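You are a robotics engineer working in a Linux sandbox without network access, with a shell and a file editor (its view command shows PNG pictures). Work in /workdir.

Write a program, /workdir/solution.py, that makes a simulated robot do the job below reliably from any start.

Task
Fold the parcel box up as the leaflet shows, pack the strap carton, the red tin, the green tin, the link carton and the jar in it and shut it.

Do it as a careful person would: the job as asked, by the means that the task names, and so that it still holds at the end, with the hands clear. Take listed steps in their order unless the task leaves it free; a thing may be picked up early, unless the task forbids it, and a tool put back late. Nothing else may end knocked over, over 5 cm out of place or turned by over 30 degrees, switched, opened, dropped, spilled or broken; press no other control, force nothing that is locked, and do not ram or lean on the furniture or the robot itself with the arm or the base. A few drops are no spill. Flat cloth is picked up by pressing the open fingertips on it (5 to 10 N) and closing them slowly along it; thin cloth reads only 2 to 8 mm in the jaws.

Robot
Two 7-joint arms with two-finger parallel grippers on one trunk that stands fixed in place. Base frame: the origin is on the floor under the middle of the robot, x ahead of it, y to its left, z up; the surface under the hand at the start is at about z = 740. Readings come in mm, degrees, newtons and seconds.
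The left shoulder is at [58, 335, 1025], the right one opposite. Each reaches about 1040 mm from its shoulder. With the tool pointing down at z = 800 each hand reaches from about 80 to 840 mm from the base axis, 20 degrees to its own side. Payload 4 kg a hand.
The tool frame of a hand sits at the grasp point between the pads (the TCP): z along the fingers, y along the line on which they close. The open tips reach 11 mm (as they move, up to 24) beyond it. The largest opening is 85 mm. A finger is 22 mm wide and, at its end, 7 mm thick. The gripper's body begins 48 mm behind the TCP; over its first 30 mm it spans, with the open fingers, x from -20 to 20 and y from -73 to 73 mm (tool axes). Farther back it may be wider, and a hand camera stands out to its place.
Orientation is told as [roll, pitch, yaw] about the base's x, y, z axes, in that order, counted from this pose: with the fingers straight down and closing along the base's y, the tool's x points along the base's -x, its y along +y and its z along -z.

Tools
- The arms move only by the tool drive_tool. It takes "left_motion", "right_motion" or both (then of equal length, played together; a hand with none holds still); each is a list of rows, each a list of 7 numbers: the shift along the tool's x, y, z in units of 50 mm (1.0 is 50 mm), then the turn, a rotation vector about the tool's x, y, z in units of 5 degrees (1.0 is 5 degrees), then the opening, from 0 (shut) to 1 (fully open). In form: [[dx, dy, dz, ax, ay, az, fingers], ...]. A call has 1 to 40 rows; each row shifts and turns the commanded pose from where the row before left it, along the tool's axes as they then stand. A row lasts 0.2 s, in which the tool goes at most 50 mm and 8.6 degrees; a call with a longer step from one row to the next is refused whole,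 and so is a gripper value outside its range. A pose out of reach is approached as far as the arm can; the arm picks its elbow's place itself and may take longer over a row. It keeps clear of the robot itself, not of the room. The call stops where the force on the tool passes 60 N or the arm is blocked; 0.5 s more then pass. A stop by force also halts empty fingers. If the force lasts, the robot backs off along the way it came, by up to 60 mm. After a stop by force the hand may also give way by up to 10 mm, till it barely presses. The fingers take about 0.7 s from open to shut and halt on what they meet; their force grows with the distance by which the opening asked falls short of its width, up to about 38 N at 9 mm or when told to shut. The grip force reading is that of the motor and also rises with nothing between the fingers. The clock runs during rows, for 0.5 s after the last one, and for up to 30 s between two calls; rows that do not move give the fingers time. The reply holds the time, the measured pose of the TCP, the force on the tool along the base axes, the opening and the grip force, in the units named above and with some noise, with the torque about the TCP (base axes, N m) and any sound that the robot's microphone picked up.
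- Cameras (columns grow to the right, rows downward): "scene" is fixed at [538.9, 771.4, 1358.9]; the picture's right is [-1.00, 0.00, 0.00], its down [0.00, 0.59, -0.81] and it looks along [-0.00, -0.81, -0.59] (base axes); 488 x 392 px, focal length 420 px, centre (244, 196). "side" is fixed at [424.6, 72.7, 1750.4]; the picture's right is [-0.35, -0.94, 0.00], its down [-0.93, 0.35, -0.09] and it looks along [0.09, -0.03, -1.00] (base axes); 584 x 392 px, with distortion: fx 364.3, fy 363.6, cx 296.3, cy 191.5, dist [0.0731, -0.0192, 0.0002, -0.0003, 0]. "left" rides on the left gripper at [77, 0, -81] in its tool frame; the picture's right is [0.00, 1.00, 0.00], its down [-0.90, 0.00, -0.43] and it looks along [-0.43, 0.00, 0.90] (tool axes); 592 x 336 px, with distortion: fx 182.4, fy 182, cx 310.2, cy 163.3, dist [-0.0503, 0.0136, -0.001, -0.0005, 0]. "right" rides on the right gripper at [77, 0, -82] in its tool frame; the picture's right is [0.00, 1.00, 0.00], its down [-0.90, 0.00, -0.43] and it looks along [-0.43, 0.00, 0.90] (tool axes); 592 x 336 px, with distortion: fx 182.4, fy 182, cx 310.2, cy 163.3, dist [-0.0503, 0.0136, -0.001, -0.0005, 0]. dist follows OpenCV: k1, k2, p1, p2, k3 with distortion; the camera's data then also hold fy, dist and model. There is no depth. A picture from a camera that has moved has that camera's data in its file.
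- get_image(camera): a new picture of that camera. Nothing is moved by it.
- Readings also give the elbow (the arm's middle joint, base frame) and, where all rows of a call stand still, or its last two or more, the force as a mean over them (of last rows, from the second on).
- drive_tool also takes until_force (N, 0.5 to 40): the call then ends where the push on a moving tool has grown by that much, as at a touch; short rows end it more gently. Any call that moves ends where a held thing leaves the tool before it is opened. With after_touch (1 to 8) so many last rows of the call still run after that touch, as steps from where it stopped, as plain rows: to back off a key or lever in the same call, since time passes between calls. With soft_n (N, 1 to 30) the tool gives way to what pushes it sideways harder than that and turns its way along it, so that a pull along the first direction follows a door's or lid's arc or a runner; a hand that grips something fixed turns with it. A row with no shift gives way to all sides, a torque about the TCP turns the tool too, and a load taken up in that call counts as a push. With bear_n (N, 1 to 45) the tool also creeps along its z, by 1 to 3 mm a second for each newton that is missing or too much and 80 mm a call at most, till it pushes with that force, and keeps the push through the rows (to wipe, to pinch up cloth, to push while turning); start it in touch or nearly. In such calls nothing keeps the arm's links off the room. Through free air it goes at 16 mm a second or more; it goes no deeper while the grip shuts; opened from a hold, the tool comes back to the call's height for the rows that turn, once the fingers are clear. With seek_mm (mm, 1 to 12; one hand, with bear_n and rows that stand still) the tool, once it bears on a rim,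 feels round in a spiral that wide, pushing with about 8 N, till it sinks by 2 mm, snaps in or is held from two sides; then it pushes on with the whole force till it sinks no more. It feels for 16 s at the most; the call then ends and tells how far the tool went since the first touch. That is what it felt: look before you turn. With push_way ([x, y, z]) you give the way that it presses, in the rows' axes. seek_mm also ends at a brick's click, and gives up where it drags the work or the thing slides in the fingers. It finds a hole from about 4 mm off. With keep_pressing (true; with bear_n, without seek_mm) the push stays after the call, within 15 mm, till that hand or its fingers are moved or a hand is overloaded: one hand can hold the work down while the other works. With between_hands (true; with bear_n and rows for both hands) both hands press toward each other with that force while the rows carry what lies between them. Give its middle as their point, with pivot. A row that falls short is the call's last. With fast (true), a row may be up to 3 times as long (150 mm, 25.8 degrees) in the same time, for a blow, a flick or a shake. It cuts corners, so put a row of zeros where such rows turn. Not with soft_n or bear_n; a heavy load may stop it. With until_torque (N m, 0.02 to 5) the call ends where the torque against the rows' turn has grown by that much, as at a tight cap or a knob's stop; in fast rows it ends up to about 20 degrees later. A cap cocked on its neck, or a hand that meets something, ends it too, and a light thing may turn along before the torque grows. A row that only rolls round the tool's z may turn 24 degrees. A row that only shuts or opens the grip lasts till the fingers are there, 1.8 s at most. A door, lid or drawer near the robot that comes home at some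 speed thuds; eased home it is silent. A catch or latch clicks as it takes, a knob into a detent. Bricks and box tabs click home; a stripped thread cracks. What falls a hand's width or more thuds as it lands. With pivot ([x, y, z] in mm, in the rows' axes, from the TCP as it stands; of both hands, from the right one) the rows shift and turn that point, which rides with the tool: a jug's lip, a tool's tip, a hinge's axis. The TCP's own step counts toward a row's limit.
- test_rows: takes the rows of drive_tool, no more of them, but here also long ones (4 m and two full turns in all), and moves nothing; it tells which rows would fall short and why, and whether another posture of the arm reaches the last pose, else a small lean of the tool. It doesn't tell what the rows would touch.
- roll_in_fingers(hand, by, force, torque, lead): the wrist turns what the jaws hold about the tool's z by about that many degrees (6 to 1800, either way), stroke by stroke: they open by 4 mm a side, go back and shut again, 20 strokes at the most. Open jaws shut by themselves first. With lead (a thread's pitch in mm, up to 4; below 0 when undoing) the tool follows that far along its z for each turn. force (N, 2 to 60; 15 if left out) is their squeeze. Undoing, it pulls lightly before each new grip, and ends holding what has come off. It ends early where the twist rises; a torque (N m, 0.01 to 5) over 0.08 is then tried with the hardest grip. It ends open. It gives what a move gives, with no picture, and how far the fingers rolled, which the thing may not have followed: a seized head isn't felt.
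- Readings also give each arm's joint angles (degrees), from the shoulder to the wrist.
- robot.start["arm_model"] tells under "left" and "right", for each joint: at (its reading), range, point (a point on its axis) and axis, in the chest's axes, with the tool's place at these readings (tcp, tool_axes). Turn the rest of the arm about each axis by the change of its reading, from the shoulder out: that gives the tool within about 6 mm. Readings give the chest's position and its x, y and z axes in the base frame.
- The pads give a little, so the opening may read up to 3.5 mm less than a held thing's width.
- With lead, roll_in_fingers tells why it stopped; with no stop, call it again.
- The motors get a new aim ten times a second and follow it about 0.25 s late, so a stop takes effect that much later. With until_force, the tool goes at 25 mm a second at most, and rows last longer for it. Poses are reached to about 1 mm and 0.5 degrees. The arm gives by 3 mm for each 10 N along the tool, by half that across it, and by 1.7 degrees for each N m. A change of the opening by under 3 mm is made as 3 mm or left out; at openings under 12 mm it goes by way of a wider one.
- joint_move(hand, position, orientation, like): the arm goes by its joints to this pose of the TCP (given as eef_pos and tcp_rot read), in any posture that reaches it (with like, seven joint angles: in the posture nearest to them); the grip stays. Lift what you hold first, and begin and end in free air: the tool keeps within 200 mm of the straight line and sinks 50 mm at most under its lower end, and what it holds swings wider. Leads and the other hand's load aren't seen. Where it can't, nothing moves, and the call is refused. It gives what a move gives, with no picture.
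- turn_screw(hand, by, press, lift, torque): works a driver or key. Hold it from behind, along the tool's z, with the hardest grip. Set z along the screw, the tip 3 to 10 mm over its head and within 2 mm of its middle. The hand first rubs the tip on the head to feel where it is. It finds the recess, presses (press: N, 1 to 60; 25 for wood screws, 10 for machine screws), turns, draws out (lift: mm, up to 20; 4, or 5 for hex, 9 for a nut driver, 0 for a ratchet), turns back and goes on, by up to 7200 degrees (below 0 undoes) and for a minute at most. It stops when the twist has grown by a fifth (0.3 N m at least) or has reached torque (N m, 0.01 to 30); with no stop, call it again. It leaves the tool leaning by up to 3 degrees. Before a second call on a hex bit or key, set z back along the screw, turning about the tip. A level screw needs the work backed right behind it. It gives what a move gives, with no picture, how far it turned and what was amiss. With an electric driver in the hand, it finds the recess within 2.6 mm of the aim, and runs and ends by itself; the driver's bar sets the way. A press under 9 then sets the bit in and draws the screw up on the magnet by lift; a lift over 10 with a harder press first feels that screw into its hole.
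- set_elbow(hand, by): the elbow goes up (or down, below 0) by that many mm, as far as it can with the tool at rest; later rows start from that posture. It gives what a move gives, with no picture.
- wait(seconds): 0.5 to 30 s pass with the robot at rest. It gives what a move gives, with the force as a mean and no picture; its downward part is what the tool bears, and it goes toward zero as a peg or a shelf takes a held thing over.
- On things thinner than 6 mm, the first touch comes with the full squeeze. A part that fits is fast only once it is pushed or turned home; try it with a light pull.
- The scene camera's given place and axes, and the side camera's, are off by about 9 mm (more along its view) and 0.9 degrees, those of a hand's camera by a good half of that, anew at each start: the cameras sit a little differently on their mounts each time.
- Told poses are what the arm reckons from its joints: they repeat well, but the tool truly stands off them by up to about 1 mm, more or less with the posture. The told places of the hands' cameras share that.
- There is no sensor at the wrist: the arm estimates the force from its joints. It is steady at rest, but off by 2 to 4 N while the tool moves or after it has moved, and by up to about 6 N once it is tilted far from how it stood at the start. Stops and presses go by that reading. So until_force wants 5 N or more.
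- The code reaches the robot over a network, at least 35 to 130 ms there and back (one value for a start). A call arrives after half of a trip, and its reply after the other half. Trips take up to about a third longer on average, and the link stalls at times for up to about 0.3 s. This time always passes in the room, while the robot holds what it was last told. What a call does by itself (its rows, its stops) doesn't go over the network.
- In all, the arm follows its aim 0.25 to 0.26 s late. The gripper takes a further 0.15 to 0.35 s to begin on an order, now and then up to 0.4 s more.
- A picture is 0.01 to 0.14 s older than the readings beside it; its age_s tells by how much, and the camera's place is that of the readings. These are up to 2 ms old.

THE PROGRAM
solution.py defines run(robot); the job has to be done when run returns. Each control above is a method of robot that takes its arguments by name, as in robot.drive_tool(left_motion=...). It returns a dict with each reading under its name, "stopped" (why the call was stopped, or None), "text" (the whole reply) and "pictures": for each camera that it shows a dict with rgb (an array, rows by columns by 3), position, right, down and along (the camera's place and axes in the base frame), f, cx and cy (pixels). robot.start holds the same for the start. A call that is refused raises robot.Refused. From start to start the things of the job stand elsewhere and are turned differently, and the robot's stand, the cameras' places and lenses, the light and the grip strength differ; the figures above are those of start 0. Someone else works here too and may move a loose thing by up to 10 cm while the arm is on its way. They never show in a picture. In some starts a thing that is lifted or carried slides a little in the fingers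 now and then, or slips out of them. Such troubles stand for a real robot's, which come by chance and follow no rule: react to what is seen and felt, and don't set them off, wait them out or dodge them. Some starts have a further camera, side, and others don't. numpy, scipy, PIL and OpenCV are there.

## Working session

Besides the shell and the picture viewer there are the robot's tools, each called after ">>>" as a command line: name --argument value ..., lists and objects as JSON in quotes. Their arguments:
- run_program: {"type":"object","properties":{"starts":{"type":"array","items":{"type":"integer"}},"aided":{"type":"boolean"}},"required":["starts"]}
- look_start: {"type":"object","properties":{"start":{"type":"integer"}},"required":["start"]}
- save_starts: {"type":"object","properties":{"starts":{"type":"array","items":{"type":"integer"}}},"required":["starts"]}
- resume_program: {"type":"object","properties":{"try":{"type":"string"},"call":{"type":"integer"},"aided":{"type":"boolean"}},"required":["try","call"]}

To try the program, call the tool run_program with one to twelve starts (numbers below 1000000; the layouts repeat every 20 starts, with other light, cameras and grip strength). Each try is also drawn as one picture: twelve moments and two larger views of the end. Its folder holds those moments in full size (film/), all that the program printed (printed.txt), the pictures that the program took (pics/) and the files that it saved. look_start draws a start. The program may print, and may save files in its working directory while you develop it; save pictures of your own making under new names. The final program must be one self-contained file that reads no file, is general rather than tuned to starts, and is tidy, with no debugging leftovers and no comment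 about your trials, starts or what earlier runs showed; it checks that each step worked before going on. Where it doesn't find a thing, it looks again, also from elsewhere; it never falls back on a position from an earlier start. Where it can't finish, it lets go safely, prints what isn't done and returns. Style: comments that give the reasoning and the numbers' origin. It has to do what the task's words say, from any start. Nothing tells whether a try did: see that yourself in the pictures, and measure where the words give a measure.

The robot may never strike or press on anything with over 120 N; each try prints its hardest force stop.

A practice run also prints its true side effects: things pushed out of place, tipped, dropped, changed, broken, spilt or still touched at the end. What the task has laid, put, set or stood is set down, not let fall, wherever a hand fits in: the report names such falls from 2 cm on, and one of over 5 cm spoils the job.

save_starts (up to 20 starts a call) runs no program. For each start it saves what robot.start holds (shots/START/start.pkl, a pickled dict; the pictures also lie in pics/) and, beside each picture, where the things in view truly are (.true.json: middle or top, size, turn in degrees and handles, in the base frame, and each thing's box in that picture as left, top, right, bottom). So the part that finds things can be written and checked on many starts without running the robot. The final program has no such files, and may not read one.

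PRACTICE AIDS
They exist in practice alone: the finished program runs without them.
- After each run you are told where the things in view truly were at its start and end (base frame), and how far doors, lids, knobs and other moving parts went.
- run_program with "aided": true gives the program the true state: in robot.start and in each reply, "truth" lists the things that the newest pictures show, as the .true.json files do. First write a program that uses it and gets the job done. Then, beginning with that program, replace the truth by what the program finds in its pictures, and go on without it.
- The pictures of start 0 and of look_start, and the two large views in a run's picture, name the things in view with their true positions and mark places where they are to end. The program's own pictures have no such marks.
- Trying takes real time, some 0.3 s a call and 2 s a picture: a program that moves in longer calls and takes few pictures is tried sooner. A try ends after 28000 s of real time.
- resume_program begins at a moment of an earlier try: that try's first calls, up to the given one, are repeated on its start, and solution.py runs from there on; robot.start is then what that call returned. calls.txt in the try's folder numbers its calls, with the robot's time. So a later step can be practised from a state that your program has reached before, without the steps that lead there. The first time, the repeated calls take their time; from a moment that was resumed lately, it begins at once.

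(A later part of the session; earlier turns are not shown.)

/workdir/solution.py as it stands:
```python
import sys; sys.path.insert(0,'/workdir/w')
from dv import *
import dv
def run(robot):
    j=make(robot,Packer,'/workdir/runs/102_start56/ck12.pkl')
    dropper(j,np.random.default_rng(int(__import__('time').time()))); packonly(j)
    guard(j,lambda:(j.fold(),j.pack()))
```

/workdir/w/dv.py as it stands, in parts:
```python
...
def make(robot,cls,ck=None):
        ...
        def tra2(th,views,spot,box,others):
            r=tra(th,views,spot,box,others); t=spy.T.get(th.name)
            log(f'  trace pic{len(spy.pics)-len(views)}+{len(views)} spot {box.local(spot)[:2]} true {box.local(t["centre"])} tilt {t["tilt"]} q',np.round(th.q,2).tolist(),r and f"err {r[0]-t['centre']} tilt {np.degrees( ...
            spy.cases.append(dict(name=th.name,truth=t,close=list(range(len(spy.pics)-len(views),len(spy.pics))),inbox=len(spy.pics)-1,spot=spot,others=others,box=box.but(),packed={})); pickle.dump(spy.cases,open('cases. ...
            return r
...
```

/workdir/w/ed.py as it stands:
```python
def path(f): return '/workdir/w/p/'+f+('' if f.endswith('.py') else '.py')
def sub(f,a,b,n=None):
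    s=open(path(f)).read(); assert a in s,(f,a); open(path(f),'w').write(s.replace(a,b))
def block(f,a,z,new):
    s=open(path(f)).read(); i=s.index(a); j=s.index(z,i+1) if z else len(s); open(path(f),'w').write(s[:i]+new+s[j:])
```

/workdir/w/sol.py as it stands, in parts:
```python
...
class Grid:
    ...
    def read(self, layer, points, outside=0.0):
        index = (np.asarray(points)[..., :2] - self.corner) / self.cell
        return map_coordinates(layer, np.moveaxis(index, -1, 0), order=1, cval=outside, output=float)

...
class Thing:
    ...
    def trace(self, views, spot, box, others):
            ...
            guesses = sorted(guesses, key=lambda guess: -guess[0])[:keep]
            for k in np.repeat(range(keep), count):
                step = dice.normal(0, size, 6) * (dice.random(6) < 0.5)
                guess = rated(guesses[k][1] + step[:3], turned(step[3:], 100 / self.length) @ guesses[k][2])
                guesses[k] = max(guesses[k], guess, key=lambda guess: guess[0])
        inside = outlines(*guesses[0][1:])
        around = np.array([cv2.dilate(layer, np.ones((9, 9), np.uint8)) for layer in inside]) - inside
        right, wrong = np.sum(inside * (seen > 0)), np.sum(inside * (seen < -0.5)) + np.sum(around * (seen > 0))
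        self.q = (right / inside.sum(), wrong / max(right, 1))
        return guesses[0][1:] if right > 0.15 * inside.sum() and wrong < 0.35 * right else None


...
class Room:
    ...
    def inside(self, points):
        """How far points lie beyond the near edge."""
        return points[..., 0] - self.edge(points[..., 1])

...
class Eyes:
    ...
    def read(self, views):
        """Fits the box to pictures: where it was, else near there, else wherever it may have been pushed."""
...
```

```bash
cd /workdir/w && cat p/c_rig.py p/d_job.py
```

```text
# ---------------------------------------------------------------------------------------------
# The arms.
# ---------------------------------------------------------------------------------------------
DOWN = np.diag([-1.0, 1.0, -1.0])        # the tool's axes at roll, pitch and yaw 0
STROKE = 85.3                            # the jaws' largest opening
CAMERA_OUT, CAMERA_UP = 77.0, 105.0      # the hand camera, from the shut fingertips
WRIST = 309.5                            # from the TCP back to the wrist, by the arm model
NEAREST, FARTHEST = 262.0, 712.0         # shoulder to wrist; the elbow's ends are at 243 and 735


def tip_length(gap):
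    """How far the fingertips lie beyond the TCP: they swing on links, from 24 mm shut to 11 open."""
    return 24.1 - 0.535 * (65.9 - np.sqrt(66.6 ** 2 - (9.6 + gap / 2) ** 2))


class Pose:
    """A hand by the middle of its fingertips, the heading of its camera, its lean and its gap.

    lean is a horizontal vector: the way in which the tool's top leans, and by how many degrees.
    """

    def __init__(self, tip, camera, lean=(0, 0, 0), gap=0.0):
        self.tip, self.camera, self.gap = np.array(tip, float), float(camera), float(gap)
        self.lean = np.array([lean[0], lean[1], 0.0])
        self.axes = turned(np.cross(Z, self.lean), 1.0) @ turned(Z, camera + 180) @ DOWN
        self.tcp = self.tip - self.axes[:, 2] * tip_length(self.gap)

    @classmethod
    def of(cls, tcp, axes, gap):
        up = -axes[:, 2]
        lean = level(heading(up)) * np.degrees(np.arccos(np.clip(up[2], -1, 1)))
        camera = heading(turned(np.cross(Z, lean), -1.0) @ axes[:, 0])
        return cls(tcp - up * tip_length(gap), camera, lean, gap)

    def but(self, shift=(0, 0, 0), z=None, **changes):
        tip = self.tip + shift
        if z is not None:
            tip[2] = z
        return Pose(**{"tip": tip, "camera": self.camera, "lean": self.lean, "gap": self.gap, **changes})

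    def opened(self, gap):
        """The same place of the hand, with another gap."""
        return Pose.of(self.tcp, self.axes, gap)

    @property
    def wrist(self):
        return self.tcp - self.axes[:, 2] * WRIST


class Rig:
    """Turns way points into rows. It keeps the commanded poses, since rows count from those."""

    def __init__(self, robot):
        self.robot, self.last, self.clicks = robot, robot.start, 0
        chest, axes = np.array(self.last["chest position"]), np.array(self.last["chest axes"])
        self.shoulder = {h: chest + np.array(self.last["arm_model"][h]["point"][1]) @ axes for h in HANDS}
        self.aim = {h: self.pose(h, min(self.gap(h), STROKE)) for h in HANDS}

    def gap(self, hand):
        return max(float(self.last[hand + "_finger_gap"]), 0.0)

    def pose(self, hand, gap=None):
        """The measured pose, with the tips where they are at the given gap (else the one asked)."""
        axes = Rotation.from_euler("xyz", self.last[hand + "_tcp_rot"], degrees=True).as_matrix() @ DOWN
        return Pose.of(np.array(self.last[hand + "_eef_pos"], float), axes, self.aim[hand].gap if gap is None else gap)

    def lag(self, hand):
        """How far the hand stands off its commanded pose: a finer sense of touch than the force."""
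        return self.pose(hand).tip - self.aim[hand].tip

    def force(self, hand):
        return np.array(self.last.get(hand + "_mean force", self.last[hand + "_ft_force"]), float)

    def span(self, hand, pose):
        return float(np.linalg.norm(pose.wrist - self.shoulder[hand]))

    def in_reach(self, hand, pose):
        """The pose, moved level toward the shoulder or away from it if the elbow's range asks for that."""
        outward = level(heading(pose.wrist - self.shoulder[hand]))
        for _ in range(150):
            span = self.span(hand, pose)
            if NEAREST <= span <= FARTHEST:
                break
            pose = pose.but(np.sign(NEAREST - span) * 3 * outward)
        return pose

    def drift(self, hand):
        """How far the elbow is beside the line from shoulder to wrist, and the first joint turned off it.

        Left alone, both grow with the hand's turns, till the elbow meets a wall or the joint its end.
        """
        arm = heading(self.aim[hand].wrist - self.shoulder[hand])
        aside = (np.array(self.last[hand + "_elbow"]) - self.shoulder[hand]) @ level(arm + 90)
        return abs(aside), abs(self.last[hand + "_joint angles"][0] + SIGN[hand] * arm)

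    def set_posture(self, hand):
        """Undoes the drift by a move of the joints. The tool may swing out, so it needs room."""
        pose, (aside, twist) = self.aim[hand], self.drift(hand)
        arm = heading(pose.wrist - self.shoulder[hand])
        if aside > 60 or twist > 45:
            self.last = self.robot.joint_move(
                hand=hand, position=pose.tcp.tolist(),
                orientation=Rotation.from_matrix(pose.axes @ DOWN).as_euler("xyz", degrees=True).tolist(),
                like=[-SIGN[hand] * arm, 15, 0, 105, 0, 60, -SIGN[hand] * wrap(pose.camera - arm)])
            self.aim[hand] = self.pose(hand)

    def wait(self, seconds):
        self.last = self.robot.wait(seconds=seconds)

    def move(self, hand, *way, step=40.0, still=0, laden=False, **options):
        """Takes a hand through way points, in rows of at most step mm and 8 degrees.

        A stop or a pose out of reach raises Hitch, except for a stop that the options ask for.
        """
        rows, ends, now = [], [], self.aim[hand]
        for goal in way:
            turn = Rotation.from_matrix(now.axes.T @ goal.axes).as_rotvec(degrees=True)
            count = int(max(np.linalg.norm(goal.tcp - now.tcp) / step, np.linalg.norm(turn) / 8)) + 1
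            for k in range(count):
                shift = (goal.tcp - now.tcp) @ now.axes @ turned(turn, k / count) / count
                rows.append([*map(float, shift / 50), *map(float, turn / count / 5),
                             float(np.clip(goal.gap / STROKE, 0, 1))])
            ends.append(len(rows))
            now = goal
        rows += [[0.0] * 6 + rows[-1][6:]] * still
        other = OTHER[hand]
        for first in range(0, len(rows), 40):
            part, holding, push = rows[first:first + 40], self.aim[other], np.linalg.norm(self.force(other))
            self.last = self.robot.drive_tool(**{hand + "_motion": part}, **options)
            text = self.last["text"]
            self.clicks += text.count("click")
            stop = self.last["stopped"] or ("out of reach" in text and "a pose is out of reach")
            if not stop:
                continue
            # The robot then counts on from where the hand is. Where it does so for the other too,
            # that one no longer presses.
            row = min(int(found[1]), len(part)) if (found := re.search(r"stopped in row (\d+)", text)) else len(part)
            self.aim[hand] = self.pose(hand, part[row - 1][6] * STROKE)
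            if other + " hand" in stop or push > max(12, 2 * np.linalg.norm(self.last[other + "_ft_force"])):
                self.aim[other] = self.pose(other)
            if "until_force" in options and "as much as was asked" in stop:
                return
            if laden or "left the tool" not in stop:
                raise Hitch(stop)
            # Card that had touched both fingers was taken for a load; both hands just go on.
            if self.aim[other] is not holding:
                self.move(other, holding, step=4, still=1)
            rest = [goal for goal, end in zip(way, ends) if end >= first + row] or way[-1:]
            return self.move(hand, *rest, step=step, still=still, **options)
        self.aim[hand] = now

    def fly(self, hand, goal, height, **options):
        """Takes a hand up to a height, over, and down to a goal.

        The wrist's roll ends where the camera would face the arm's own elbow, so the hand turns
        the way round that doesn't pass there.
        """
        if self.drift(hand)[0] > 80:
            self.last = self.robot.set_elbow(hand=hand, by=300)      # at its highest it is over that line
        start = self.aim[hand]
        roll = -SIGN[hand] * self.last[hand + "_joint angles"][6]
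        arm = [heading(pose.wrist - self.shoulder[hand]) - 8 * SIGN[hand] for pose in (start, goal)]
        first = arm[0] + roll + wrap(start.camera - arm[0] - roll)
        last = arm[1] + wrap(goal.camera - arm[1])
        a, b = (pose.but(z=max(pose.tip[2], height)) for pose in (start, goal))
        count = int(max(abs(last - first) / 60, np.linalg.norm(b.tip - a.tip) / 120)) + 1
        way = [Pose(a.tip + (b.tip - a.tip) * t, first + (last - first) * t, a.lean + (b.lean - a.lean) * t,
                    b.gap if t else a.gap) for t in np.linspace(0, 1, count + 1)]
        self.move(hand, *[self.in_reach(hand, pose) for pose in way], goal, **options)


# ---------------------------------------------------------------------------------------------
# Finding the box.
# ---------------------------------------------------------------------------------------------
TABLE = 740.0                            # as the task tells it; a touch checks it
LOW = 40.0                               # fingertips under this height may meet one of the things
TRIES = 6
SIDES = (-1, 1)


def across(y):
    """A wall shows against the table only from across the box, so there is an outlook on each side."""
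    return [(-70, y, 0), (70, y, 0)]


class Frame:
    """The box's axes as one hand sees them: x is mirrored, if need be, to point to that hand's side."""

    def __init__(self, box, side):
        self.box, self.side = box, side
        self.hand = "left" if side * sind(box.yaw) > 0 else "right"
        self.other = OTHER[self.hand]
        self.ahead = 90 if sind(box.yaw) < 0 else 270      # the heading that leads away from the robot

    @classmethod
    def of(cls, box, hand):
        return cls(box, 1 if SIGN[hand] * sind(box.yaw) > 0 else -1)

    def way(self, angle):
        """The heading in the base frame of a heading in this one."""
        return self.box.yaw + (angle if self.side > 0 else 180 - angle)

    def point(self, x, y, z=0.0):
        return self.box.world((self.side * x, y, z))

    def local(self, point):
        return self.box.local(point) * [self.side, 1, 1]

    def pose(self, x, y, z, camera, *leans, gap=0.0):
        """leans: pairs of degrees and the heading toward which the tool's top leans."""
        lean = sum((tilt * level(self.way(toward)) for tilt, toward in leans), np.zeros(3))
        return Pose(self.point(x, y, z), self.way(camera), lean, gap)


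class Room:
    """The table's near edge, and how far each place on the table is from anything but the box."""

    def __init__(self, views, box):
        self.grid = Grid((560, 0, box.origin[2]), 560, 4.0)
        points = self.grid.points()
        bare, own = np.zeros((2, self.grid.size, self.grid.size), bool)
        for view in views:
            card, table = view.kinds(points)
            bare |= table
            own |= cv2.dilate(view.shadow(box.solids(), self.grid) & card, np.ones((3, 3), np.uint8)) > 0
        own |= self.grid.draw(box.solids()) > 0
        # The near edge: the line that meets the first bare cells of most columns, and has none before it.
        solid = cv2.morphologyEx(bare.astype(np.uint8), cv2.MORPH_OPEN, np.ones((5, 5), np.uint8))
        columns = np.flatnonzero(solid.any(0))
        x, y = points[solid.argmax(0)[columns], columns, :2].T
        lines = np.array([(slope, ahead) for slope in np.linspace(-0.2, 0.2, 41) for ahead in range(100, 500, 2)])
        beyond = x - lines[:, :1] * y - lines[:, 1:]
        self.edge = np.poly1d(lines[np.argmax(np.sum(np.maximum(1 - np.abs(beyond) / 8, 0) - (beyond < -8), 1))])
        taken = ~bare & ~own & (self.inside(points) > 8)
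        # Specks under 12 mm are noise. What is over 75 mm across may be tall: a leaflet, or a wall.
        self.to_any, self.to_tall = (self.grid.cell * cv2.distanceTransform(1 - cv2.morphologyEx(
            taken.astype(np.uint8), cv2.MORPH_OPEN, np.ones((cells, cells), np.uint8)), cv2.DIST_L2, 5)
            for cells in (3, 19))

    def inside(self, points):
        """How far points lie beyond the near edge."""
        return points[..., 0] - self.edge(points[..., 1])

    def clearance(self, points, tall=False):
        return self.grid.read(self.to_tall if tall else self.to_any, np.atleast_2d(points))


class Eyes:
    """Moves the hands through free air, takes pictures with them and keeps track of the box."""

    def __init__(self, rig):
        self.rig, self.table = rig, TABLE
        self.mounts = {h: np.zeros(6) for h in HANDS}
        self.box = self.room = None
        self.doubts = {}                             # creases under work, with the range they may be in
        self.outlooks = across(20)                   # from where those creases show: x, y and camera heading
        self.ceiling = 110.0                         # fingertips at this height clear the whole box

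    def nearer_hand(self, y=0.0):
        """The hand on whose side of the robot a point of the box's middle line lies."""
        return "left" if self.box.world((0, y, 0))[1] > 0 else "right"

    def travel(self, hand, goal, height=None):
        """Through free air to a pose. The arm's error there is taken out for the moves that follow."""
        self.rig.fly(hand, goal.but(z=max(goal.tip[2], self.table + LOW)), self.table + (height or self.ceiling), still=1)
        if goal.tip[2] < self.table + LOW:
            self.descend(hand, goal)
        error = np.linalg.norm(self.rig.lag(hand))
        if error > 3 and np.linalg.norm(self.rig.force(hand)) > 10:
            raise Hitch("something is in the hand's way")
        if error > 1.2:
            self.rig.aim[hand] = self.rig.pose(hand)
            self.rig.move(hand, goal)

    def descend(self, hand, goal, force=15):
        """Down to where a loose thing may have been put meanwhile, and so by touch."""
        self.rig.move(hand, goal, step=8, still=1, until_force=force)
        if self.rig.last["stopped"]:
            raise Hitch("a finger came down on something")

    def lift(self, hand):
        """Lets go of any card and takes the hand off the work along its fingers, so that it drags nothing."""
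        if self.rig.aim[hand].tip[2] < self.table + self.ceiling - 1:
            here = self.rig.pose(hand)
            if self.rig.gap(hand) > here.gap + 1.5:
                here = here.but(gap=min(self.rig.gap(hand) + 22, STROKE))
                self.rig.move(hand, here, still=4)
            self.rig.move(hand, here.but(-15 * here.axes[:, 2]), step=8)

    def withdraw(self, hand):
        """Parks a hand at its own side, out of the other's way and view."""
        goal = Pose((380, 440 * SIGN[hand], self.table + 220), 0)
        if np.linalg.norm(self.rig.aim[hand].tip - goal.tip) > 20:
            self.lift(hand)
            self.rig.fly(hand, goal, self.table + self.ceiling)
            self.rig.set_posture(hand)

    def picture(self, hand):
        picture = self.rig.robot.get_image(camera=hand)["pictures"][hand]
        return View(picture, self.table, self.mounts[hand], self.room and self.room.edge, self.rig.gap(hand))

    def look(self, hand, spot, camera=0.0, height=320.0):
        """A picture from about above a spot, or from as near to that as the arm gets."""
        # The camera looks 25 degrees toward the fingers, so it stands back a little.
        pose = Pose(np.array([*spot[:2], self.table + height - CAMERA_UP])
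                    + level(camera) * (0.22 * height - CAMERA_OUT), camera)
        self.rig.fly(hand, self.rig.in_reach(hand, pose), self.table + self.ceiling, still=3)
        return self.picture(hand)                    # the still rows: a picture may be 0.14 s old

    def survey(self):
        """Finds the flat blank, feels for the table and calibrates both hand cameras."""
        views = [View(picture, TABLE) for picture in self.rig.last["pictures"].values()]
        for hand in HANDS:
            self.rig.set_posture(hand)
        for attempt in range(TRIES):
            self.box = search(views, Box((520, 0, self.table), 0), np.arange(0, 360, 5), 300)
            near = self.nearer_hand()
            self.withdraw(OTHER[near])
            if not attempt:
                self.feel_table(near)
            views = []
            for hand in (near, OTHER[near]):
                self.mounts[hand][:] = 0
                self.withdraw(OTHER[hand])
                # Views from all round and from two heights tell the mount from the blank's place.
                for camera, height in ((0, 330), (-100, 250), (-170, 330), (80, 280)):
                    views.append(self.look(hand, self.box.world((0, 55, 0)), camera * SIGN[hand], height))
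            self.box, share = fit(views, search(views, self.box, np.arange(-6, 7, 2), 40), calibrate=True)
            if share > 0.9:
                self.room = Room(views, self.box)
                return
            views = views[-4:]
        raise Hitch("the blank was not found")

    def map_room(self):
        """Looks to both sides of the box for what stands there now."""
        views = []
        for hand in HANDS:
            self.withdraw(OTHER[hand])
            views += [self.look(hand, self.box.world((0, 50, 0)) + Y * SIGN[hand] * out, camera * SIGN[hand], 380)
                      for out, camera in ((150, -90), (40, 0))]
        self.room = Room(views, self.box)

    def feel_table(self, hand):
        above = Pose(self.box.world((0, 0, 30)), 0)
        self.travel(hand, above)
        self.rig.move(hand, above.but(-Z * 55), step=5, until_force=12)
        felt = self.rig.pose(hand).tip[2] - CARD
        self.rig.move(hand, above, step=10, still=3)
        self.rig.aim[hand] = self.rig.pose(hand)     # the stop left the commanded pose a little off
        if abs(felt - TABLE) > 2.5:                  # the arm's own error is over 1 mm
            self.table = self.box.origin[2] = felt

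    def read(self, views):
        """Fits the box to pictures: where it was, else near there, else wherever it may have been pushed."""
        best = (self.box, 0.0)
        for reach, turns in ((0, ()), (20, range(-6, 7, 3)), (140, range(-40, 41, 5))):
            box = search(views, self.box, turns, reach)
            for _ in range(2):
                for name, (low, high) in self.doubts.items():
                    box = scan(views, box, name, np.arange(low, high + 1, 3))
                slack = {name: 4.0 if name in self.doubts else 1.5 for name, angle in box.angles.items() if angle}
                box, share = fit(views, box, slack)
            best = max(best, (box, share), key=lambda found: found[1])
            if best[1] > 0.93:
                break
        return best

    def locate(self):
        """Brings the box's place and angles up to date, looking again from elsewhere if need be."""
        hand = self.nearer_hand()
        self.lift(hand)
        self.withdraw(OTHER[hand])
        views = []
        for turn, higher in ((0, 190), (-60, 230), (50, 260)):
            views += [self.look(hand, Frame.of(self.box, hand).point(x, y), (camera + turn) * SIGN[hand],
                                self.ceiling + higher)
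                      for x, y, camera in self.outlooks]
            box, share = self.read(views)
            if share > 0.8:
                break
        if share < 0.55:
            raise Hitch("the box was not found")
        self.box = box
```

```bash
cd /workdir/w && python3 - <<'F'
from ed import *
sub('c_things',"        self.q = (right / inside.sum(), wrong / max(right, 1))\n","")
s=open('dv.py').read()
s=s.replace(""" tilt {t["tilt"]} q',np.round(th.q,2).tolist(),r and""",""" tilt {t["tilt"]}',r and""")
open('dv.py','w').write(s)
F
./mk; cat /workdir/solution.py
```

```text
import sys; sys.path.insert(0,'/workdir/w')
from dv import *
import dv
def run(robot):
    j=make(robot,Packer,None)
    
    guard(j,lambda:(j.survey(),j.fold(),j.pack()))
```

>>> run_program --starts '[60,61,62,63,64,65,66,67]' --aided true

```text
start 60: the program ran to its end; ended at 1211 s after 508 calls; force stops 0; side effects: none; picture: runs/114_start60/film.png
truly, at the start (base frame, mm): parcel box middle [448.0, 89.0, 741.0], turned -125.0 degrees; strap carton middle [559.0, 292.0, 749.0], turned -64.0 degrees; parcel box inside top [450.0, 88.0, 743.0], turned -125.0 degrees; red tin middle [723.0, 311.0, 752.0], turned -42.0 degrees; green tin middle [434.0, -157.0, 752.0], turned 77.0 degrees; link carton middle [637.0, -208.0, 749.0], turned -95.0 degrees; jar middle [734.0, -154.0, 754.0], turned 5.0 degrees; parcel box left front ear middle [444.0, 247.0, 741.0], turned to -0.0 degrees (shut 90.0, open 0.0); parcel box left side middle [521.0, 194.0, 741.0], turned to 0.0 degrees (shut 90.0, open 0.0); parcel box right lid wing middle [529.0, -110.0, 741.0], turned to 0.0 degrees (shut 90.0, open 0.0); parcel box front wall middle [373.0, 140.0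, 741.0], turned to -0.0 degrees (shut 90.0, open 0.0); parcel box wall top middle [353.0, 154.0, 741.0], turned to -0.0 degrees (shut 90.0, open 0.0); parcel box inner wall middle [333.0, 168.0, 741.0], turned to -0.0 degrees (shut 90.0, open 0.0); parcel box right back ear middle [450.0, -68.0, 741.0], turned to 0.0 degrees (shut 90.0, open 0.0); parcel box left back ear middle [595.0, 143.0, 741.0], turned to 0.0 degrees (shut 90.0, open 0.0); dish middle [530.0, 475.0, 747.0], turned -90.0 degrees
truly, at the end (base frame, mm): parcel box middle [419.0, 15.0, 741.0], turned -89.0 degrees; strap carton middle [394.0, 54.0, 752.0], turned -89.0 degrees; parcel box inside top [420.0, 15.0, 743.0], turned -89.0 degrees; red tin middle [444.0, 65.0, 755.0], turned -44.0 degrees; green tin middle [447.0, -34.0, 755.0], turned 32.0 degrees; link carton middle [392.0, -40.0, 752.0], turned -179.0 degrees; jar middle [450.0, 16.0, 757.0], turned 111.0 degrees; buckle strap middle [383.0, 513.0, 759.0], turned -90.0 degrees; tail strap middle [427.0, 511.0, 759.0], turned -90.0 degrees; strap rest middle [405.0, 510.0, 748.0], turned -90.0 degrees; dish middle [530.0, 475.0, 747.0], turned -90.0 degrees; sanding block middle [410.0, 640.0, 751.0], turned -10.0 degrees; deep steel case middle [522.0, 700.0, 768.0], turned -90.0 degrees; parcel box left side middle [417.0, 121.0, 763.0], turned to 89.6 degrees (shut 90.0, open 0.0); parcel box left lid wing middle [422.0, 116.0, 766.0], turned to 91.7 degrees (shut 90.0, open 0.0); parcel box left front ear middle [351.0, 93.0, 763.0], turned to 89.5 degrees (shut 90.0, open 0.0)
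truly, parts that move: parcel box left front ear turns from 90 (shut) to 0 (open) degrees: -0 at the start, -30.8 to 141.6 on the way, 89.5 at the end; parcel box left side turns from 90 (shut) to 0 (open) degrees: 0 at the start, 0 to 147.3 on the way, 89.6 at the end; parcel box right lid wing turns from 90 (shut) to 0 (open) degrees: 0 at the start, 0 to 159.8 on the way, 92.6 at the end; parcel box front wall turns from 90 (shut) to 0 (open) degrees: -0 at the start, -0.1 to 90.9 on the way, 89.3 at the end; parcel box wall top turns from 90 (shut) to 0 (open) degrees: -0 at the start, -0 to 98.7 on the way, 88.4 at the end; parcel box inner wall turns from 90 (shut) to 0 (open) degrees: -0 at the start, -0 to 108.4 on the way, 90.7 at the end; parcel box right back ear turns from 90 (shut) to 0 (open) degrees: 0 at the start, -32.8 to 142.3 on the way, 89.4 at the end; parcel box left back ear turns from 90 (shut) to 0 (open) degrees: 0 at the start, -30.7 to 140.3 on the way, 89.3 at the end

start 61: the program ran to its end; ended at 1229 s after 503 calls; force stops 0; side effects: none; picture: runs/114_start61/film.png
truly, at the start (base frame, mm): parcel box middle [499.0, -126.0, 741.0], turned 68.0 degrees; strap carton middle [643.0, 75.0, 749.0], turned 33.0 degrees; parcel box inside top [497.0, -125.0, 743.0], turned 68.0 degrees; red tin middle [400.0, 125.0, 752.0], turned 15.0 degrees; green tin middle [313.0, -398.0, 752.0], turned -61.0 degrees; link carton middle [452.0, -329.0, 749.0], turned 171.0 degrees; jar middle [335.0, -295.0, 754.0], turned 106.0 degrees; parcel box right lid wing middle [377.0, 51.0, 741.0], turned to 0.0 degrees (shut 90.0, open 0.0); parcel box right back ear middle [463.0, 27.0, 741.0], turned to 0.0 degrees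 (shut 90.0, open 0.0); parcel box lid middle [335.0, -60.0, 741.0], turned to -0.0 degrees (shut 90.0, open 0.0); parcel box lid flap middle [260.0, -29.0, 741.0], turned to 0.0 degrees (shut 90.0, open 0.0); parcel box back wall middle [414.0, -92.0, 741.0], turned to -0.0 degrees (shut 90.0, open 0.0); parcel box right side middle [547.0, -7.0, 741.0], turned to 0.0 degrees (shut 90.0, open 0.0); parcel box left front ear middle [537.0, -279.0, 741.0], turned to -0.0 degrees (shut 90.0, open 0.0); parcel box left lid wing middle [288.0, -168.0, 741.0], turned to 0.0 degrees (shut 90.0, open 0.0); parcel box left side middle [451.0, -244.0, 741.0], turned to 0.0 degrees (shut 90.0, open 0.0)
truly, at the end (base frame, mm): parcel box middle [567.0, -91.0, 741.0], turned 88.0 degrees; strap carton middle [591.0, -129.0, 752.0], turned -91.0 degrees; parcel box inside top [565.0, -91.0, 743.0], turned 88.0 degrees; red tin middle [542.0, -140.0, 755.0], turned 43.0 degrees; green tin middle [546.0, -41.0, 755.0], turned -47.0 degrees; link carton middle [600.0, -39.0, 752.0], turned 178.0 degrees; jar middle [534.0, -88.0, 757.0], turned 179.0 degrees; tail strap middle [377.0, 361.0, 759.0], turned -90.0 degrees; sanding block middle [360.0, 490.0, 751.0], turned -10.0 degrees; buckle strap middle [333.0, 363.0, 759.0], turned -90.0 degrees; strap rest middle [355.0, 360.0, 748.0], turned -90.0 degrees; dish middle [480.0, 325.0, 747.0], turned -90.0 degrees; watch leaflet middle [653.0, 530.0, 873.0], turned -90.0 degrees; parcel box left back ear middle [498.0, -171.0, 763.0], turned to 89.3 degrees (shut 90.0, open 0.0); parcel box left side middle [563.0, -197.0, 763.0], turned to 89.7 degrees (shut 90.0, open 0.0); parcel box left lid wing middle [558.0, -192.0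, 765.0], turned to 93.3 degrees (shut 90.0, open 0.0)
truly, parts that move: parcel box right lid wing turns from 90 (shut) to 0 (open) degrees: 0 at the start, 0 to 160.5 on the way, 93 at the end; parcel box right back ear turns from 90 (shut) to 0 (open) degrees: 0 at the start, -27.2 to 142.9 on the way, 89.3 at the end; parcel box lid turns from 90 (shut) to 0 (open) degrees: -0 at the start, -0.9 to 95.7 on the way, 95.7 at the end; parcel box lid flap turns from 90 (shut) to 0 (open) degrees: 0 at the start, 0 to 110.7 on the way, 83.8 at the end; parcel box back wall turns from 90 (shut) to 0 (open) degrees: -0 at the start, -0.3 to 50.1 on the way, 50.1 at the end; parcel box right side turns from 90 (shut) to 0 (open) degrees: 0 at the start, 0 to 145.8 on the way, 89.7 at the end; parcel box left front ear turns from 90 (shut) to 0 (open) degrees: -0 at the start, -28.3 to 143.1 on the way, 89.5 at the end; parcel box left lid wing turns from 90 (shut) to 0 (open) degrees: 0 at the start, 0 to 161.2 on the way, 93.3 at the end

start 62: the program ran to its end; ended at 1191 s after 505 calls; force stops 0; side effects: none; picture: runs/114_start62/film.png
truly, at the start (base frame, mm): parcel box middle [509.0, 23.0, 741.0], turned -74.0 degrees; strap carton middle [637.0, 303.0, 749.0], turned -151.0 degrees; parcel box inside top [510.0, 24.0, 743.0], turned -74.0 degrees; red tin middle [532.0, 242.0, 752.0], turned -88.0 degrees; green tin middle [499.0, -276.0, 752.0], turned -107.0 degrees; link carton middle [689.0, -167.0, 749.0], turned 116.0 degrees; jar middle [600.0, -259.0, 754.0], turned 49.0 degrees; parcel box left back ear middle [559.0, 171.0, 741.0], turned to 0.0 degrees (shut 90.0, open 0.0); parcel box left side middle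 [473.0, 146.0, 741.0], turned to 0.0 degrees (shut 90.0, open 0.0); parcel box left lid wing middle [647.0, 187.0, 741.0], turned to 0.0 degrees (shut 90.0, open 0.0); parcel box left front ear middle [384.0, 120.0, 741.0], turned to -0.0 degrees (shut 90.0, open 0.0); parcel box back wall middle [596.0, 49.0, 741.0], turned to -0.0 degrees (shut 90.0, open 0.0); parcel box right front ear middle [456.0, -126.0, 741.0], turned to -0.0 degrees (shut 90.0, open 0.0); parcel box lid middle [678.0, 73.0, 741.0], turned to -0.0 degrees (shut 90.0, open 0.0); parcel box right side middle [545.0, -100.0, 741.0], turned to 0.0 degrees (shut 90.0, open 0.0); parcel box front wall middle [422.0, -3.0, 741.0], turned to -0.0 degrees (shut 90.0, open 0.0)
truly, at the end (base frame, mm): parcel box middle [431.0, 8.0, 741.0], turned -89.0 degrees; strap carton middle [407.0, 48.0, 752.0], turned 90.0 degrees; parcel box inside top [433.0, 8.0, 743.0], turned -89.0 degrees; red tin middle [456.0, 59.0, 755.0], turned -72.0 degrees; green tin middle [459.0, -40.0, 755.0], turned -106.0 degrees; link carton middle [404.0, -44.0, 752.0], turned -179.0 degrees; jar middle [463.0, 10.0, 757.0], turned 125.0 degrees; buckle strap middle [383.0, 513.0, 759.0], turned -90.0 degrees; tail strap middle [427.0, 511.0, 759.0], turned -90.0 degrees; strap rest middle [405.0, 510.0, 748.0], turned -90.0 degrees; dish middle [530.0, 475.0, 747.0], turned -90.0 degrees; sanding block middle [410.0, 640.0, 751.0], turned -10.0 degrees; deep steel case middle [522.0, 700.0, 768.0], turned -90.0 degrees; parcel box left side middle [430.0, 115.0, 763.0], turned to 89.7 degrees (shut 90.0, open 0.0); parcel box left lid wing middle [435.0, 109.0, 766.0], turned to 92.6 degrees (shut 90.0, open 0.0);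 parcel box right side middle [433.0, -99.0, 763.0], turned to 89.7 degrees (shut 90.0, open 0.0)
truly, parts that move: parcel box left back ear turns from 90 (shut) to 0 (open) degrees: 0 at the start, -40.4 to 143.5 on the way, 89.3 at the end; parcel box left side turns from 90 (shut) to 0 (open) degrees: 0 at the start, 0 to 149.6 on the way, 89.7 at the end; parcel box left lid wing turns from 90 (shut) to 0 (open) degrees: 0 at the start, 0 to 159.7 on the way, 92.6 at the end; parcel box left front ear turns from 90 (shut) to 0 (open) degrees: -0 at the start, -40.4 to 141.7 on the way, 89.5 at the end; parcel box back wall turns from 90 (shut) to 0 (open) degrees: -0 at the start, -0.3 to 87.2 on the way, 87.2 at the end; parcel box right front ear turns from 90 (shut) to 0 (open) degrees: -0 at the start, -27.9 to 141.3 on the way, 89.5 at the end; parcel box lid turns from 90 (shut) to 0 (open) degrees: -0 at the start, -0.1 to 94.7 on the way, 94.7 at the end; parcel box right side turns from 90 (shut) to 0 (open) degrees: 0 at the start, 0 to 146.5 on the way, 89.7 at the end

start 63: the program ran to its end; ended at 1251 s after 529 calls; force stops 0; side effects: none; picture: runs/114_start63/film.png
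truly, at the start (base frame, mm): parcel box middle [578.0, -27.0, 741.0], turned 100.0 degrees; strap carton middle [599.0, 208.0, 749.0], turned -149.0 degrees; parcel box inside top [576.0, -27.0, 743.0], turned 100.0 degrees; red tin middle [420.0, 139.0, 752.0], turned -112.0 degrees; green tin middle [562.0, -354.0, 752.0], turned 89.0 degrees; link carton middle [462.0, -320.0, 749.0], turned 40.0 degrees; jar middle [753.0, -165.0, 754.0], turned -96.0 degrees; parcel box right side middle [556.0, 99.0, 741.0], turned to 0.0 degrees (shut 90.0, open 0.0); parcel box right back ear middle [467.0, 84.0, 741.0], turned to 0.0 degrees (shut 90.0, open 0.0); parcel box right front ear middle [648.0, 115.0, 741.0], turned to -0.0 degrees (shut 90.0, open 0.0); parcel box left lid wing middle [421.0, -173.0, 741.0], turned to 0.0 degrees (shut 90.0, open 0.0); parcel box right lid wing middle [381.0, 60.0, 741.0], turned to 0.0 degrees (shut 90.0, open 0.0); parcel box left back ear middle [510.0, -168.0, 741.0], turned to 0.0 degrees (shut 90.0, open 0.0); dish middle [580.0, 375.0, 747.0], turned -90.0 degrees; tail strap middle [477.0, 411.0, 759.0], turned -90.0 degrees; buckle strap middle [433.0, 413.0, 759.0], turned -90.0 degrees
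truly, at the end (base frame, mm): parcel box middle [541.0, -13.0, 741.0], turned 89.0 degrees; strap carton middle [565.0, -52.0, 752.0], turned 89.0 degrees; parcel box inside top [539.0, -13.0, 743.0], turned 89.0 degrees; red tin middle [518.0, -63.0, 755.0], turned -172.0 degrees; green tin middle [519.0, 37.0, 755.0], turned 88.0 degrees; link carton middle [573.0, 39.0, 752.0], turned -1.0 degrees; jar middle [509.0, -14.0, 757.0], turned -22.0 degrees; buckle strap middle [433.0, 413.0, 759.0], turned -90.0 degrees; tail strap middle [477.0, 411.0, 759.0], turned -90.0 degrees; strap rest middle [455.0, 410.0, 748.0], turned -90.0 degrees; sanding block middle [460.0, 540.0, 751.0], turned -10.0 degrees; dish middle [580.0, 375.0, 747.0], turned -90.0 degrees; deep steel case middle [572.0, 600.0, 768.0], turned -90.0 degrees; dial movement middle [508.0, 750.0, 760.0], turned -160.0 degrees; parcel box left side middle [539.0, -120.0, 763.0], turned to 89.7 degrees (shut 90.0, open 0.0); parcel box left back ear middle [473.0, -94.0, 763.0], turned to 89.3 degrees (shut 90.0, open 0.0)
truly, parts that move: parcel box right side turns from 90 (shut) to 0 (open) degrees: 0 at the start, 0 to 146.3 on the way, 89.7 at the end; parcel box right back ear turns from 90 (shut) to 0 (open) degrees: 0 at the start, -27.9 to 142.1 on the way, 89.3 at the end; parcel box right front ear turns from 90 (shut) to 0 (open) degrees: -0 at the start, -27.9 to 145.7 on the way, 89.5 at the end; parcel box left lid wing turns from 90 (shut) to 0 (open) degrees: 0 at the start, 0 to 161.4 on the way, 93.9 at the end; parcel box right lid wing turns from 90 (shut) to 0 (open) degrees: 0 at the start, 0 to 159.5 on the way, 92.7 at the end; parcel box left back ear turns from 90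 (shut) to 0 (open) degrees: 0 at the start, -27.9 to 139.9 on the way, 89.3 at the end; parcel box left side turns from 90 (shut) to 0 (open) degrees: 0 at the start, 0 to 146.4 on the way, 89.7 at the end; parcel box back wall turns from 90 (shut) to 0 (open) degrees: -0 at the start, -1.2 to 84.8 on the way, 84.8 at the end

start 64: the program ran to its end; ended at 1212 s after 510 calls; force stops 0; side effects: none; picture: runs/114_start64/film.png
truly, at the start (base frame, mm): parcel box middle [461.0, -7.0, 741.0], turned -124.0 degrees; strap carton middle [652.0, 202.0, 749.0], turned 143.0 degrees; parcel box inside top [462.0, -8.0, 743.0], turned -124.0 degrees; red tin middle [421.0, 213.0, 752.0], turned 105.0 degrees; green tin middle [431.0, -277.0, 752.0], turned -168.0 degrees; link carton middle [523.0, -330.0, 749.0], turned -83.0 degrees; jar middle [696.0, -241.0, 754.0], turned -1.0 degrees; parcel box right lid wing middle [543.0, -205.0, 741.0], turned to 0.0 degrees (shut 90.0, open 0.0); parcel box left front ear middle [455.0, 151.0, 741.0], turned to -0.0 degrees (shut 90.0, open 0.0); parcel box right back ear middle [464.0, -163.0, 741.0], turned to 0.0 degrees (shut 90.0, open 0.0); parcel box left side middle [532.0, 99.0, 741.0], turned to 0.0 degrees (shut 90.0, open 0.0); parcel box front wall middle [385.0, 44.0, 741.0], turned to -0.0 degrees (shut 90.0, open 0.0); parcel box wall top middle [365.0, 58.0, 741.0], turned to -0.0 degrees (shut 90.0, open 0.0); parcel box inner wall middle [345.0, 71.0, 741.0], turned to -0.0 degrees (shut 90.0, open 0.0); parcel box lid flap middle [674.0, -151.0, 741.0], turned to 0.0 degrees (shut 90.0, open 0.0); parcel box left back ear middle [607.0, 49.0, 741.0], turned to 0.0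 degrees (shut 90.0, open 0.0)
truly, at the end (base frame, mm): parcel box middle [423.0, 14.0, 741.0], turned -87.0 degrees; strap carton middle [398.0, 51.0, 752.0], turned 94.0 degrees; parcel box inside top [424.0, 14.0, 743.0], turned -87.0 degrees; green tin middle [450.0, -35.0, 755.0], turned 178.0 degrees; link carton middle [399.0, -40.0, 752.0], turned 3.0 degrees; jar middle [457.0, 16.0, 757.0], turned -42.0 degrees; buckle strap middle [383.0, 463.0, 759.0], turned -90.0 degrees; tail strap middle [427.0, 461.0, 759.0], turned -90.0 degrees; strap rest middle [405.0, 460.0, 748.0], turned -90.0 degrees; sanding block middle [410.0, 590.0, 751.0], turned -10.0 degrees; dish middle [530.0, 425.0, 747.0], turned -90.0 degrees; deep steel case middle [522.0, 650.0, 768.0], turned -90.0 degrees; parcel box left side middle [417.0, 120.0, 763.0], turned to 89.5 degrees (shut 90.0, open 0.0); parcel box left lid wing middle [422.0, 115.0, 767.0], turned to 92.1 degrees (shut 90.0, open 0.0); watch leaflet middle [703.0, 630.0, 873.0], turned -90.0 degrees; parcel box right side middle [429.0, -93.0, 763.0], turned to 89.7 degrees (shut 90.0, open 0.0)
truly, parts that move: parcel box right lid wing turns from 90 (shut) to 0 (open) degrees: 0 at the start, 0 to 159.6 on the way, 92.6 at the end; parcel box left front ear turns from 90 (shut) to 0 (open) degrees: -0 at the start, -27.9 to 142.5 on the way, 89.5 at the end; parcel box right back ear turns from 90 (shut) to 0 (open) degrees: 0 at the start, -36.9 to 141.5 on the way, 89.3 at the end; parcel box left side turns from 90 (shut) to 0 (open) degrees: 0 at the start, 0 to 146.5 on the way, 89.5 at the end; parcel box front wall turns from 90 (shut) to 0 (open) degrees: -0 at the start, -0.1 to 90.9 on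 the way, 89.3 at the end; parcel box wall top turns from 90 (shut) to 0 (open) degrees: -0 at the start, -0 to 99 on the way, 90.4 at the end; parcel box inner wall turns from 90 (shut) to 0 (open) degrees: -0 at the start, -0 to 108.8 on the way, 88.7 at the end; parcel box lid flap turns from 90 (shut) to 0 (open) degrees: 0 at the start, 0 to 123.3 on the way, 85.1 at the end

start 65: the program ran to its end; ended at 1213 s after 504 calls; force stops 0; side effects: none; picture: runs/114_start65/film.png
truly, at the start (base frame, mm): parcel box middle [444.0, -42.0, 741.0], turned -102.0 degrees; strap carton middle [380.0, 196.0, 749.0], turned -115.0 degrees; parcel box inside top [446.0, -42.0, 743.0], turned -102.0 degrees; red tin middle [611.0, 256.0, 752.0], turned -151.0 degrees; green tin middle [448.0, -223.0, 752.0], turned 117.0 degrees; link carton middle [684.0, -258.0, 749.0], turned -71.0 degrees; jar middle [435.0, -393.0, 754.0], turned 143.0 degrees; parcel box right back ear middle [506.0, -186.0, 741.0], turned to 0.0 degrees (shut 90.0, open 0.0); parcel box right lid wing middle [595.0, -195.0, 741.0], turned to 0.0 degrees (shut 90.0, open 0.0); parcel box left front ear middle [380.0, 102.0, 741.0], turned to -0.0 degrees (shut 90.0, open 0.0); parcel box left side middle [471.0, 83.0, 741.0], turned to 0.0 degrees (shut 90.0, open 0.0); parcel box right side middle [417.0, -167.0, 741.0], turned to 0.0 degrees (shut 90.0, open 0.0); parcel box left back ear middle [559.0, 64.0, 741.0], turned to 0.0 degrees (shut 90.0, open 0.0); parcel box front wall middle [356.0, -23.0, 741.0], turned to -0.0 degrees (shut 90.0, open 0.0); parcel box wall top middle [331.0, -18.0, 741.0], turned to -0.0 degrees (shut 90.0, open 0.0); parcel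 box inner wall middle [307.0, -13.0, 741.0], turned to -0.0 degrees (shut 90.0, open 0.0)
truly, at the end (base frame, mm): parcel box middle [424.0, -15.0, 741.0], turned -91.0 degrees; strap carton middle [403.0, 25.0, 752.0], turned 88.0 degrees; parcel box inside top [426.0, -15.0, 743.0], turned -91.0 degrees; red tin middle [453.0, 33.0, 755.0], turned -138.0 degrees; green tin middle [447.0, -65.0, 755.0], turned 100.0 degrees; link carton middle [395.0, -66.0, 752.0], turned -2.0 degrees; jar middle [457.0, -20.0, 757.0], turned -114.0 degrees; buckle strap middle [383.0, 463.0, 759.0], turned -90.0 degrees; tail strap middle [427.0, 461.0, 759.0], turned -90.0 degrees; strap rest middle [405.0, 460.0, 748.0], turned -90.0 degrees; dish middle [530.0, 425.0, 747.0], turned -90.0 degrees; parcel box right side middle [421.0, -122.0, 763.0], turned to 89.4 degrees (shut 90.0, open 0.0); parcel box right lid wing middle [426.0, -116.0, 767.0], turned to 93.6 degrees (shut 90.0, open 0.0); watch leaflet middle [703.0, 630.0, 873.0], turned -90.0 degrees; parcel box right front ear middle [356.0, -93.0, 763.0], turned to 89.5 degrees (shut 90.0, open 0.0); parcel box left side middle [427.0, 92.0, 763.0], turned to 89.6 degrees (shut 90.0, open 0.0)
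truly, parts that move: parcel box right back ear turns from 90 (shut) to 0 (open) degrees: 0 at the start, -34.8 to 144.8 on the way, 89.3 at the end; parcel box right lid wing turns from 90 (shut) to 0 (open) degrees: 0 at the start, 0 to 160.9 on the way, 93.6 at the end; parcel box left front ear turns from 90 (shut) to 0 (open) degrees: -0 at the start, -35.4 to 143.4 on the way, 89.5 at the end; parcel box left side turns from 90 (shut) to 0 (open) degrees: 0 at the start, 0 to 148.4 on the way, 89.6 at the end; parcel box right side turns from 90 (shut) to 0 (open) degrees: 0 at the start, 0 to 148.2 on the way, 89.4 at the end; parcel box left back ear turns from 90 (shut) to 0 (open) degrees: 0 at the start, -35.4 to 141.3 on the way, 89.3 at the end; parcel box front wall turns from 90 (shut) to 0 (open) degrees: -0 at the start, -0.1 to 90.9 on the way, 89.3 at the end; parcel box wall top turns from 90 (shut) to 0 (open) degrees: -0 at the start, -0 to 98.9 on the way, 89.3 at the end

start 66: the program ran to its end; ended at 1389 s after 586 calls; force stops 0; side effects: none; picture: runs/114_start66/film.png
truly, at the start (base frame, mm): parcel box middle [563.0, 31.0, 741.0], turned 79.0 degrees; strap carton middle [450.0, 246.0, 749.0], turned -1.0 degrees; parcel box inside top [561.0, 31.0, 743.0], turned 79.0 degrees; red tin middle [409.0, 323.0, 752.0], turned -65.0 degrees; green tin middle [378.0, -143.0, 752.0], turned -48.0 degrees; link carton middle [483.0, -293.0, 749.0], turned -151.0 degrees; jar middle [547.0, -228.0, 754.0], turned 143.0 degrees; parcel box left side middle [538.0, -95.0, 741.0], turned to 0.0 degrees (shut 90.0, open 0.0); parcel box left back ear middle [450.0, -77.0, 741.0], turned to 0.0 degrees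 (shut 90.0, open 0.0); parcel box left front ear middle [629.0, -113.0, 741.0], turned to -0.0 degrees (shut 90.0, open 0.0); parcel box right lid wing middle [410.0, 181.0, 741.0], turned to 0.0 degrees (shut 90.0, open 0.0); parcel box right back ear middle [499.0, 174.0, 741.0], turned to 0.0 degrees (shut 90.0, open 0.0); parcel box left lid wing middle [364.0, -51.0, 741.0], turned to 0.0 degrees (shut 90.0, open 0.0); parcel box lid middle [390.0, 65.0, 741.0], turned to -0.0 degrees (shut 90.0, open 0.0); parcel box back wall middle [474.0, 48.0, 741.0], turned to -0.0 degrees (shut 90.0, open 0.0); parcel box lid flap middle [310.0, 80.0, 741.0], turned to 0.0 degrees (shut 90.0, open 0.0)
truly, at the end (base frame, mm): parcel box middle [543.0, 13.0, 741.0], turned 96.0 degrees; strap carton middle [574.0, -24.0, 752.0], turned -84.0 degrees; parcel box inside top [542.0, 13.0, 743.0], turned 96.0 degrees; red tin middle [523.0, -40.0, 755.0], turned -60.0 degrees; green tin middle [517.0, 60.0, 755.0], turned 48.0 degrees; link carton middle [570.0, 69.0, 752.0], turned -174.0 degrees; jar middle [512.0, 11.0, 757.0], turned -137.0 degrees; buckle strap middle [383.0, 513.0, 759.0], turned -90.0 degrees; tail strap middle [427.0, 511.0, 759.0], turned -90.0 degrees; strap rest middle [405.0, 510.0, 748.0], turned -90.0 degrees; dish middle [530.0, 475.0, 747.0], turned -90.0 degrees; sanding block middle [410.0, 640.0, 751.0], turned -10.0 degrees; deep steel case middle [522.0, 700.0, 768.0], turned -90.0 degrees; parcel box right side middle [533.0, 119.0, 763.0], turned to 89.7 degrees (shut 90.0, open 0.0); parcel box right lid wing middle [528.0, 113.0, 765.0], turned to 91.7 degrees (shut 90.0, open 0.0); parcel box right back ear middle [470.0, 88.0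, 763.0], turned to 89.3 degrees (shut 90.0, open 0.0)
truly, parts that move: parcel box left side turns from 90 (shut) to 0 (open) degrees: 0 at the start, 0 to 146.5 on the way, 89.7 at the end; parcel box left back ear turns from 90 (shut) to 0 (open) degrees: 0 at the start, -27.9 to 141.6 on the way, 89.3 at the end; parcel box left front ear turns from 90 (shut) to 0 (open) degrees: -0 at the start, -27.9 to 142.1 on the way, 89.5 at the end; parcel box right lid wing turns from 90 (shut) to 0 (open) degrees: 0 at the start, 0 to 161 on the way, 91.7 at the end; parcel box right back ear turns from 90 (shut) to 0 (open) degrees: 0 at the start, -26.9 to 141.5 on the way, 89.3 at the end; parcel box left lid wing turns from 90 (shut) to 0 (open) degrees: 0 at the start, 0 to 158.5 on the way, 90 at the end; parcel box lid turns from 90 (shut) to 0 (open) degrees: -0 at the start, -0.9 to 95.7 on the way, 95.7 at the end; parcel box back wall turns from 90 (shut) to 0 (open) degrees: -0 at the start, -0.6 to 87.3 on the way, 87.3 at the end

start 67: the program ran to its end; ended at 1336 s after 557 calls; force stops 0; side effects: none; picture: runs/114_start67/film.png
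truly, at the start (base frame, mm): parcel box middle [565.0, -55.0, 741.0], turned 83.0 degrees; strap carton middle [575.0, 240.0, 749.0], turned 97.0 degrees; parcel box inside top [564.0, -55.0, 743.0], turned 83.0 degrees; red tin middle [447.0, 220.0, 752.0], turned -68.0 degrees; green tin middle [468.0, -247.0, 752.0], turned 31.0 degrees; link carton middle [745.0, -194.0, 749.0], turned 52.0 degrees; jar middle [549.0, -268.0, 754.0], turned -35.0 degrees; parcel box left side middle [549.0, -182.0, 741.0], turned to 0.0 degrees (shut 90.0, open 0.0); parcel box left back ear middle [460.0, -171.0, 741.0], turned to 0.0 degrees (shut 90.0, open 0.0); parcel box right back ear middle [492.0, 83.0, 741.0], turned to 0.0 degrees (shut 90.0, open 0.0); parcel box left front ear middle [641.0, -194.0, 741.0], turned to -0.0 degrees (shut 90.0, open 0.0); parcel box left lid wing middle [373.0, -150.0, 741.0], turned to 0.0 degrees (shut 90.0, open 0.0); parcel box right side middle [582.0, 72.0, 741.0], turned to 0.0 degrees (shut 90.0, open 0.0); parcel box right lid wing middle [403.0, 85.0, 741.0], turned to 0.0 degrees (shut 90.0, open 0.0); parcel box back wall middle [475.0, -44.0, 741.0], turned to -0.0 degrees (shut 90.0, open 0.0); parcel box lid middle [391.0, -33.0, 741.0], turned to -0.0 degrees (shut 90.0, open 0.0)
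truly, at the end (base frame, mm): parcel box middle [542.0, -1.0, 741.0], turned 89.0 degrees; strap carton middle [567.0, -39.0, 752.0], turned 89.0 degrees; parcel box inside top [541.0, -1.0, 743.0], turned 89.0 degrees; red tin middle [517.0, -51.0, 755.0], turned -54.0 degrees; green tin middle [518.0, 48.0, 755.0], turned 15.0 degrees; link carton middle [572.0, 51.0, 752.0], turned -1.0 degrees; jar middle [508.0, 0.0, 757.0], turned 38.0 degrees; buckle strap middle [433.0, 463.0, 759.0], turned -90.0 degrees; tail strap middle [477.0, 461.0, 759.0], turned -90.0 degrees; strap rest middle [455.0, 460.0, 748.0], turned -90.0 degrees; sanding block middle [460.0, 590.0, 751.0], turned -10.0 degrees; dish middle [580.0, 425.0, 747.0], turned -90.0 degrees; deep steel case middle [572.0, 650.0, 768.0], turned -90.0 degrees; parcel box left side middle [539.0, -108.0, 763.0], turned to 89.7 degrees (shut 90.0, open 0.0); parcel box left lid wing middle [534.0, -102.0, 765.0], turned to 93.8 degrees (shut 90.0, open 0.0); parcel box left back ear middle [474.0, -82.0, 763.0], turned to 89.3 degrees (shut 90.0, open 0.0)
truly, parts that move: parcel box left side turns from 90 (shut) to 0 (open) degrees: 0 at the start, 0 to 147.3 on the way, 89.7 at the end; parcel box left back ear turns from 90 (shut) to 0 (open) degrees: 0 at the start, -30.7 to 141.3 on the way, 89.3 at the end; parcel box right back ear turns from 90 (shut) to 0 (open) degrees: 0 at the start, -26.7 to 142.2 on the way, 89.3 at the end; parcel box left front ear turns from 90 (shut) to 0 (open) degrees: -0 at the start, -30.8 to 141.5 on the way, 89.5 at the end; parcel box left lid wing turns from 90 (shut) to 0 (open) degrees: 0 at the start, 0 to 161.9 on the way, 93.8 at the end; parcel box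 right side turns from 90 (shut) to 0 (open) degrees: 0 at the start, 0 to 145.6 on the way, 89.7 at the end; parcel box right lid wing turns from 90 (shut) to 0 (open) degrees: 0 at the start, 0 to 161.5 on the way, 93.6 at the end; parcel box back wall turns from 90 (shut) to 0 (open) degrees: -0 at the start, -1.3 to 87.3 on the way, 87.3 at the end
```

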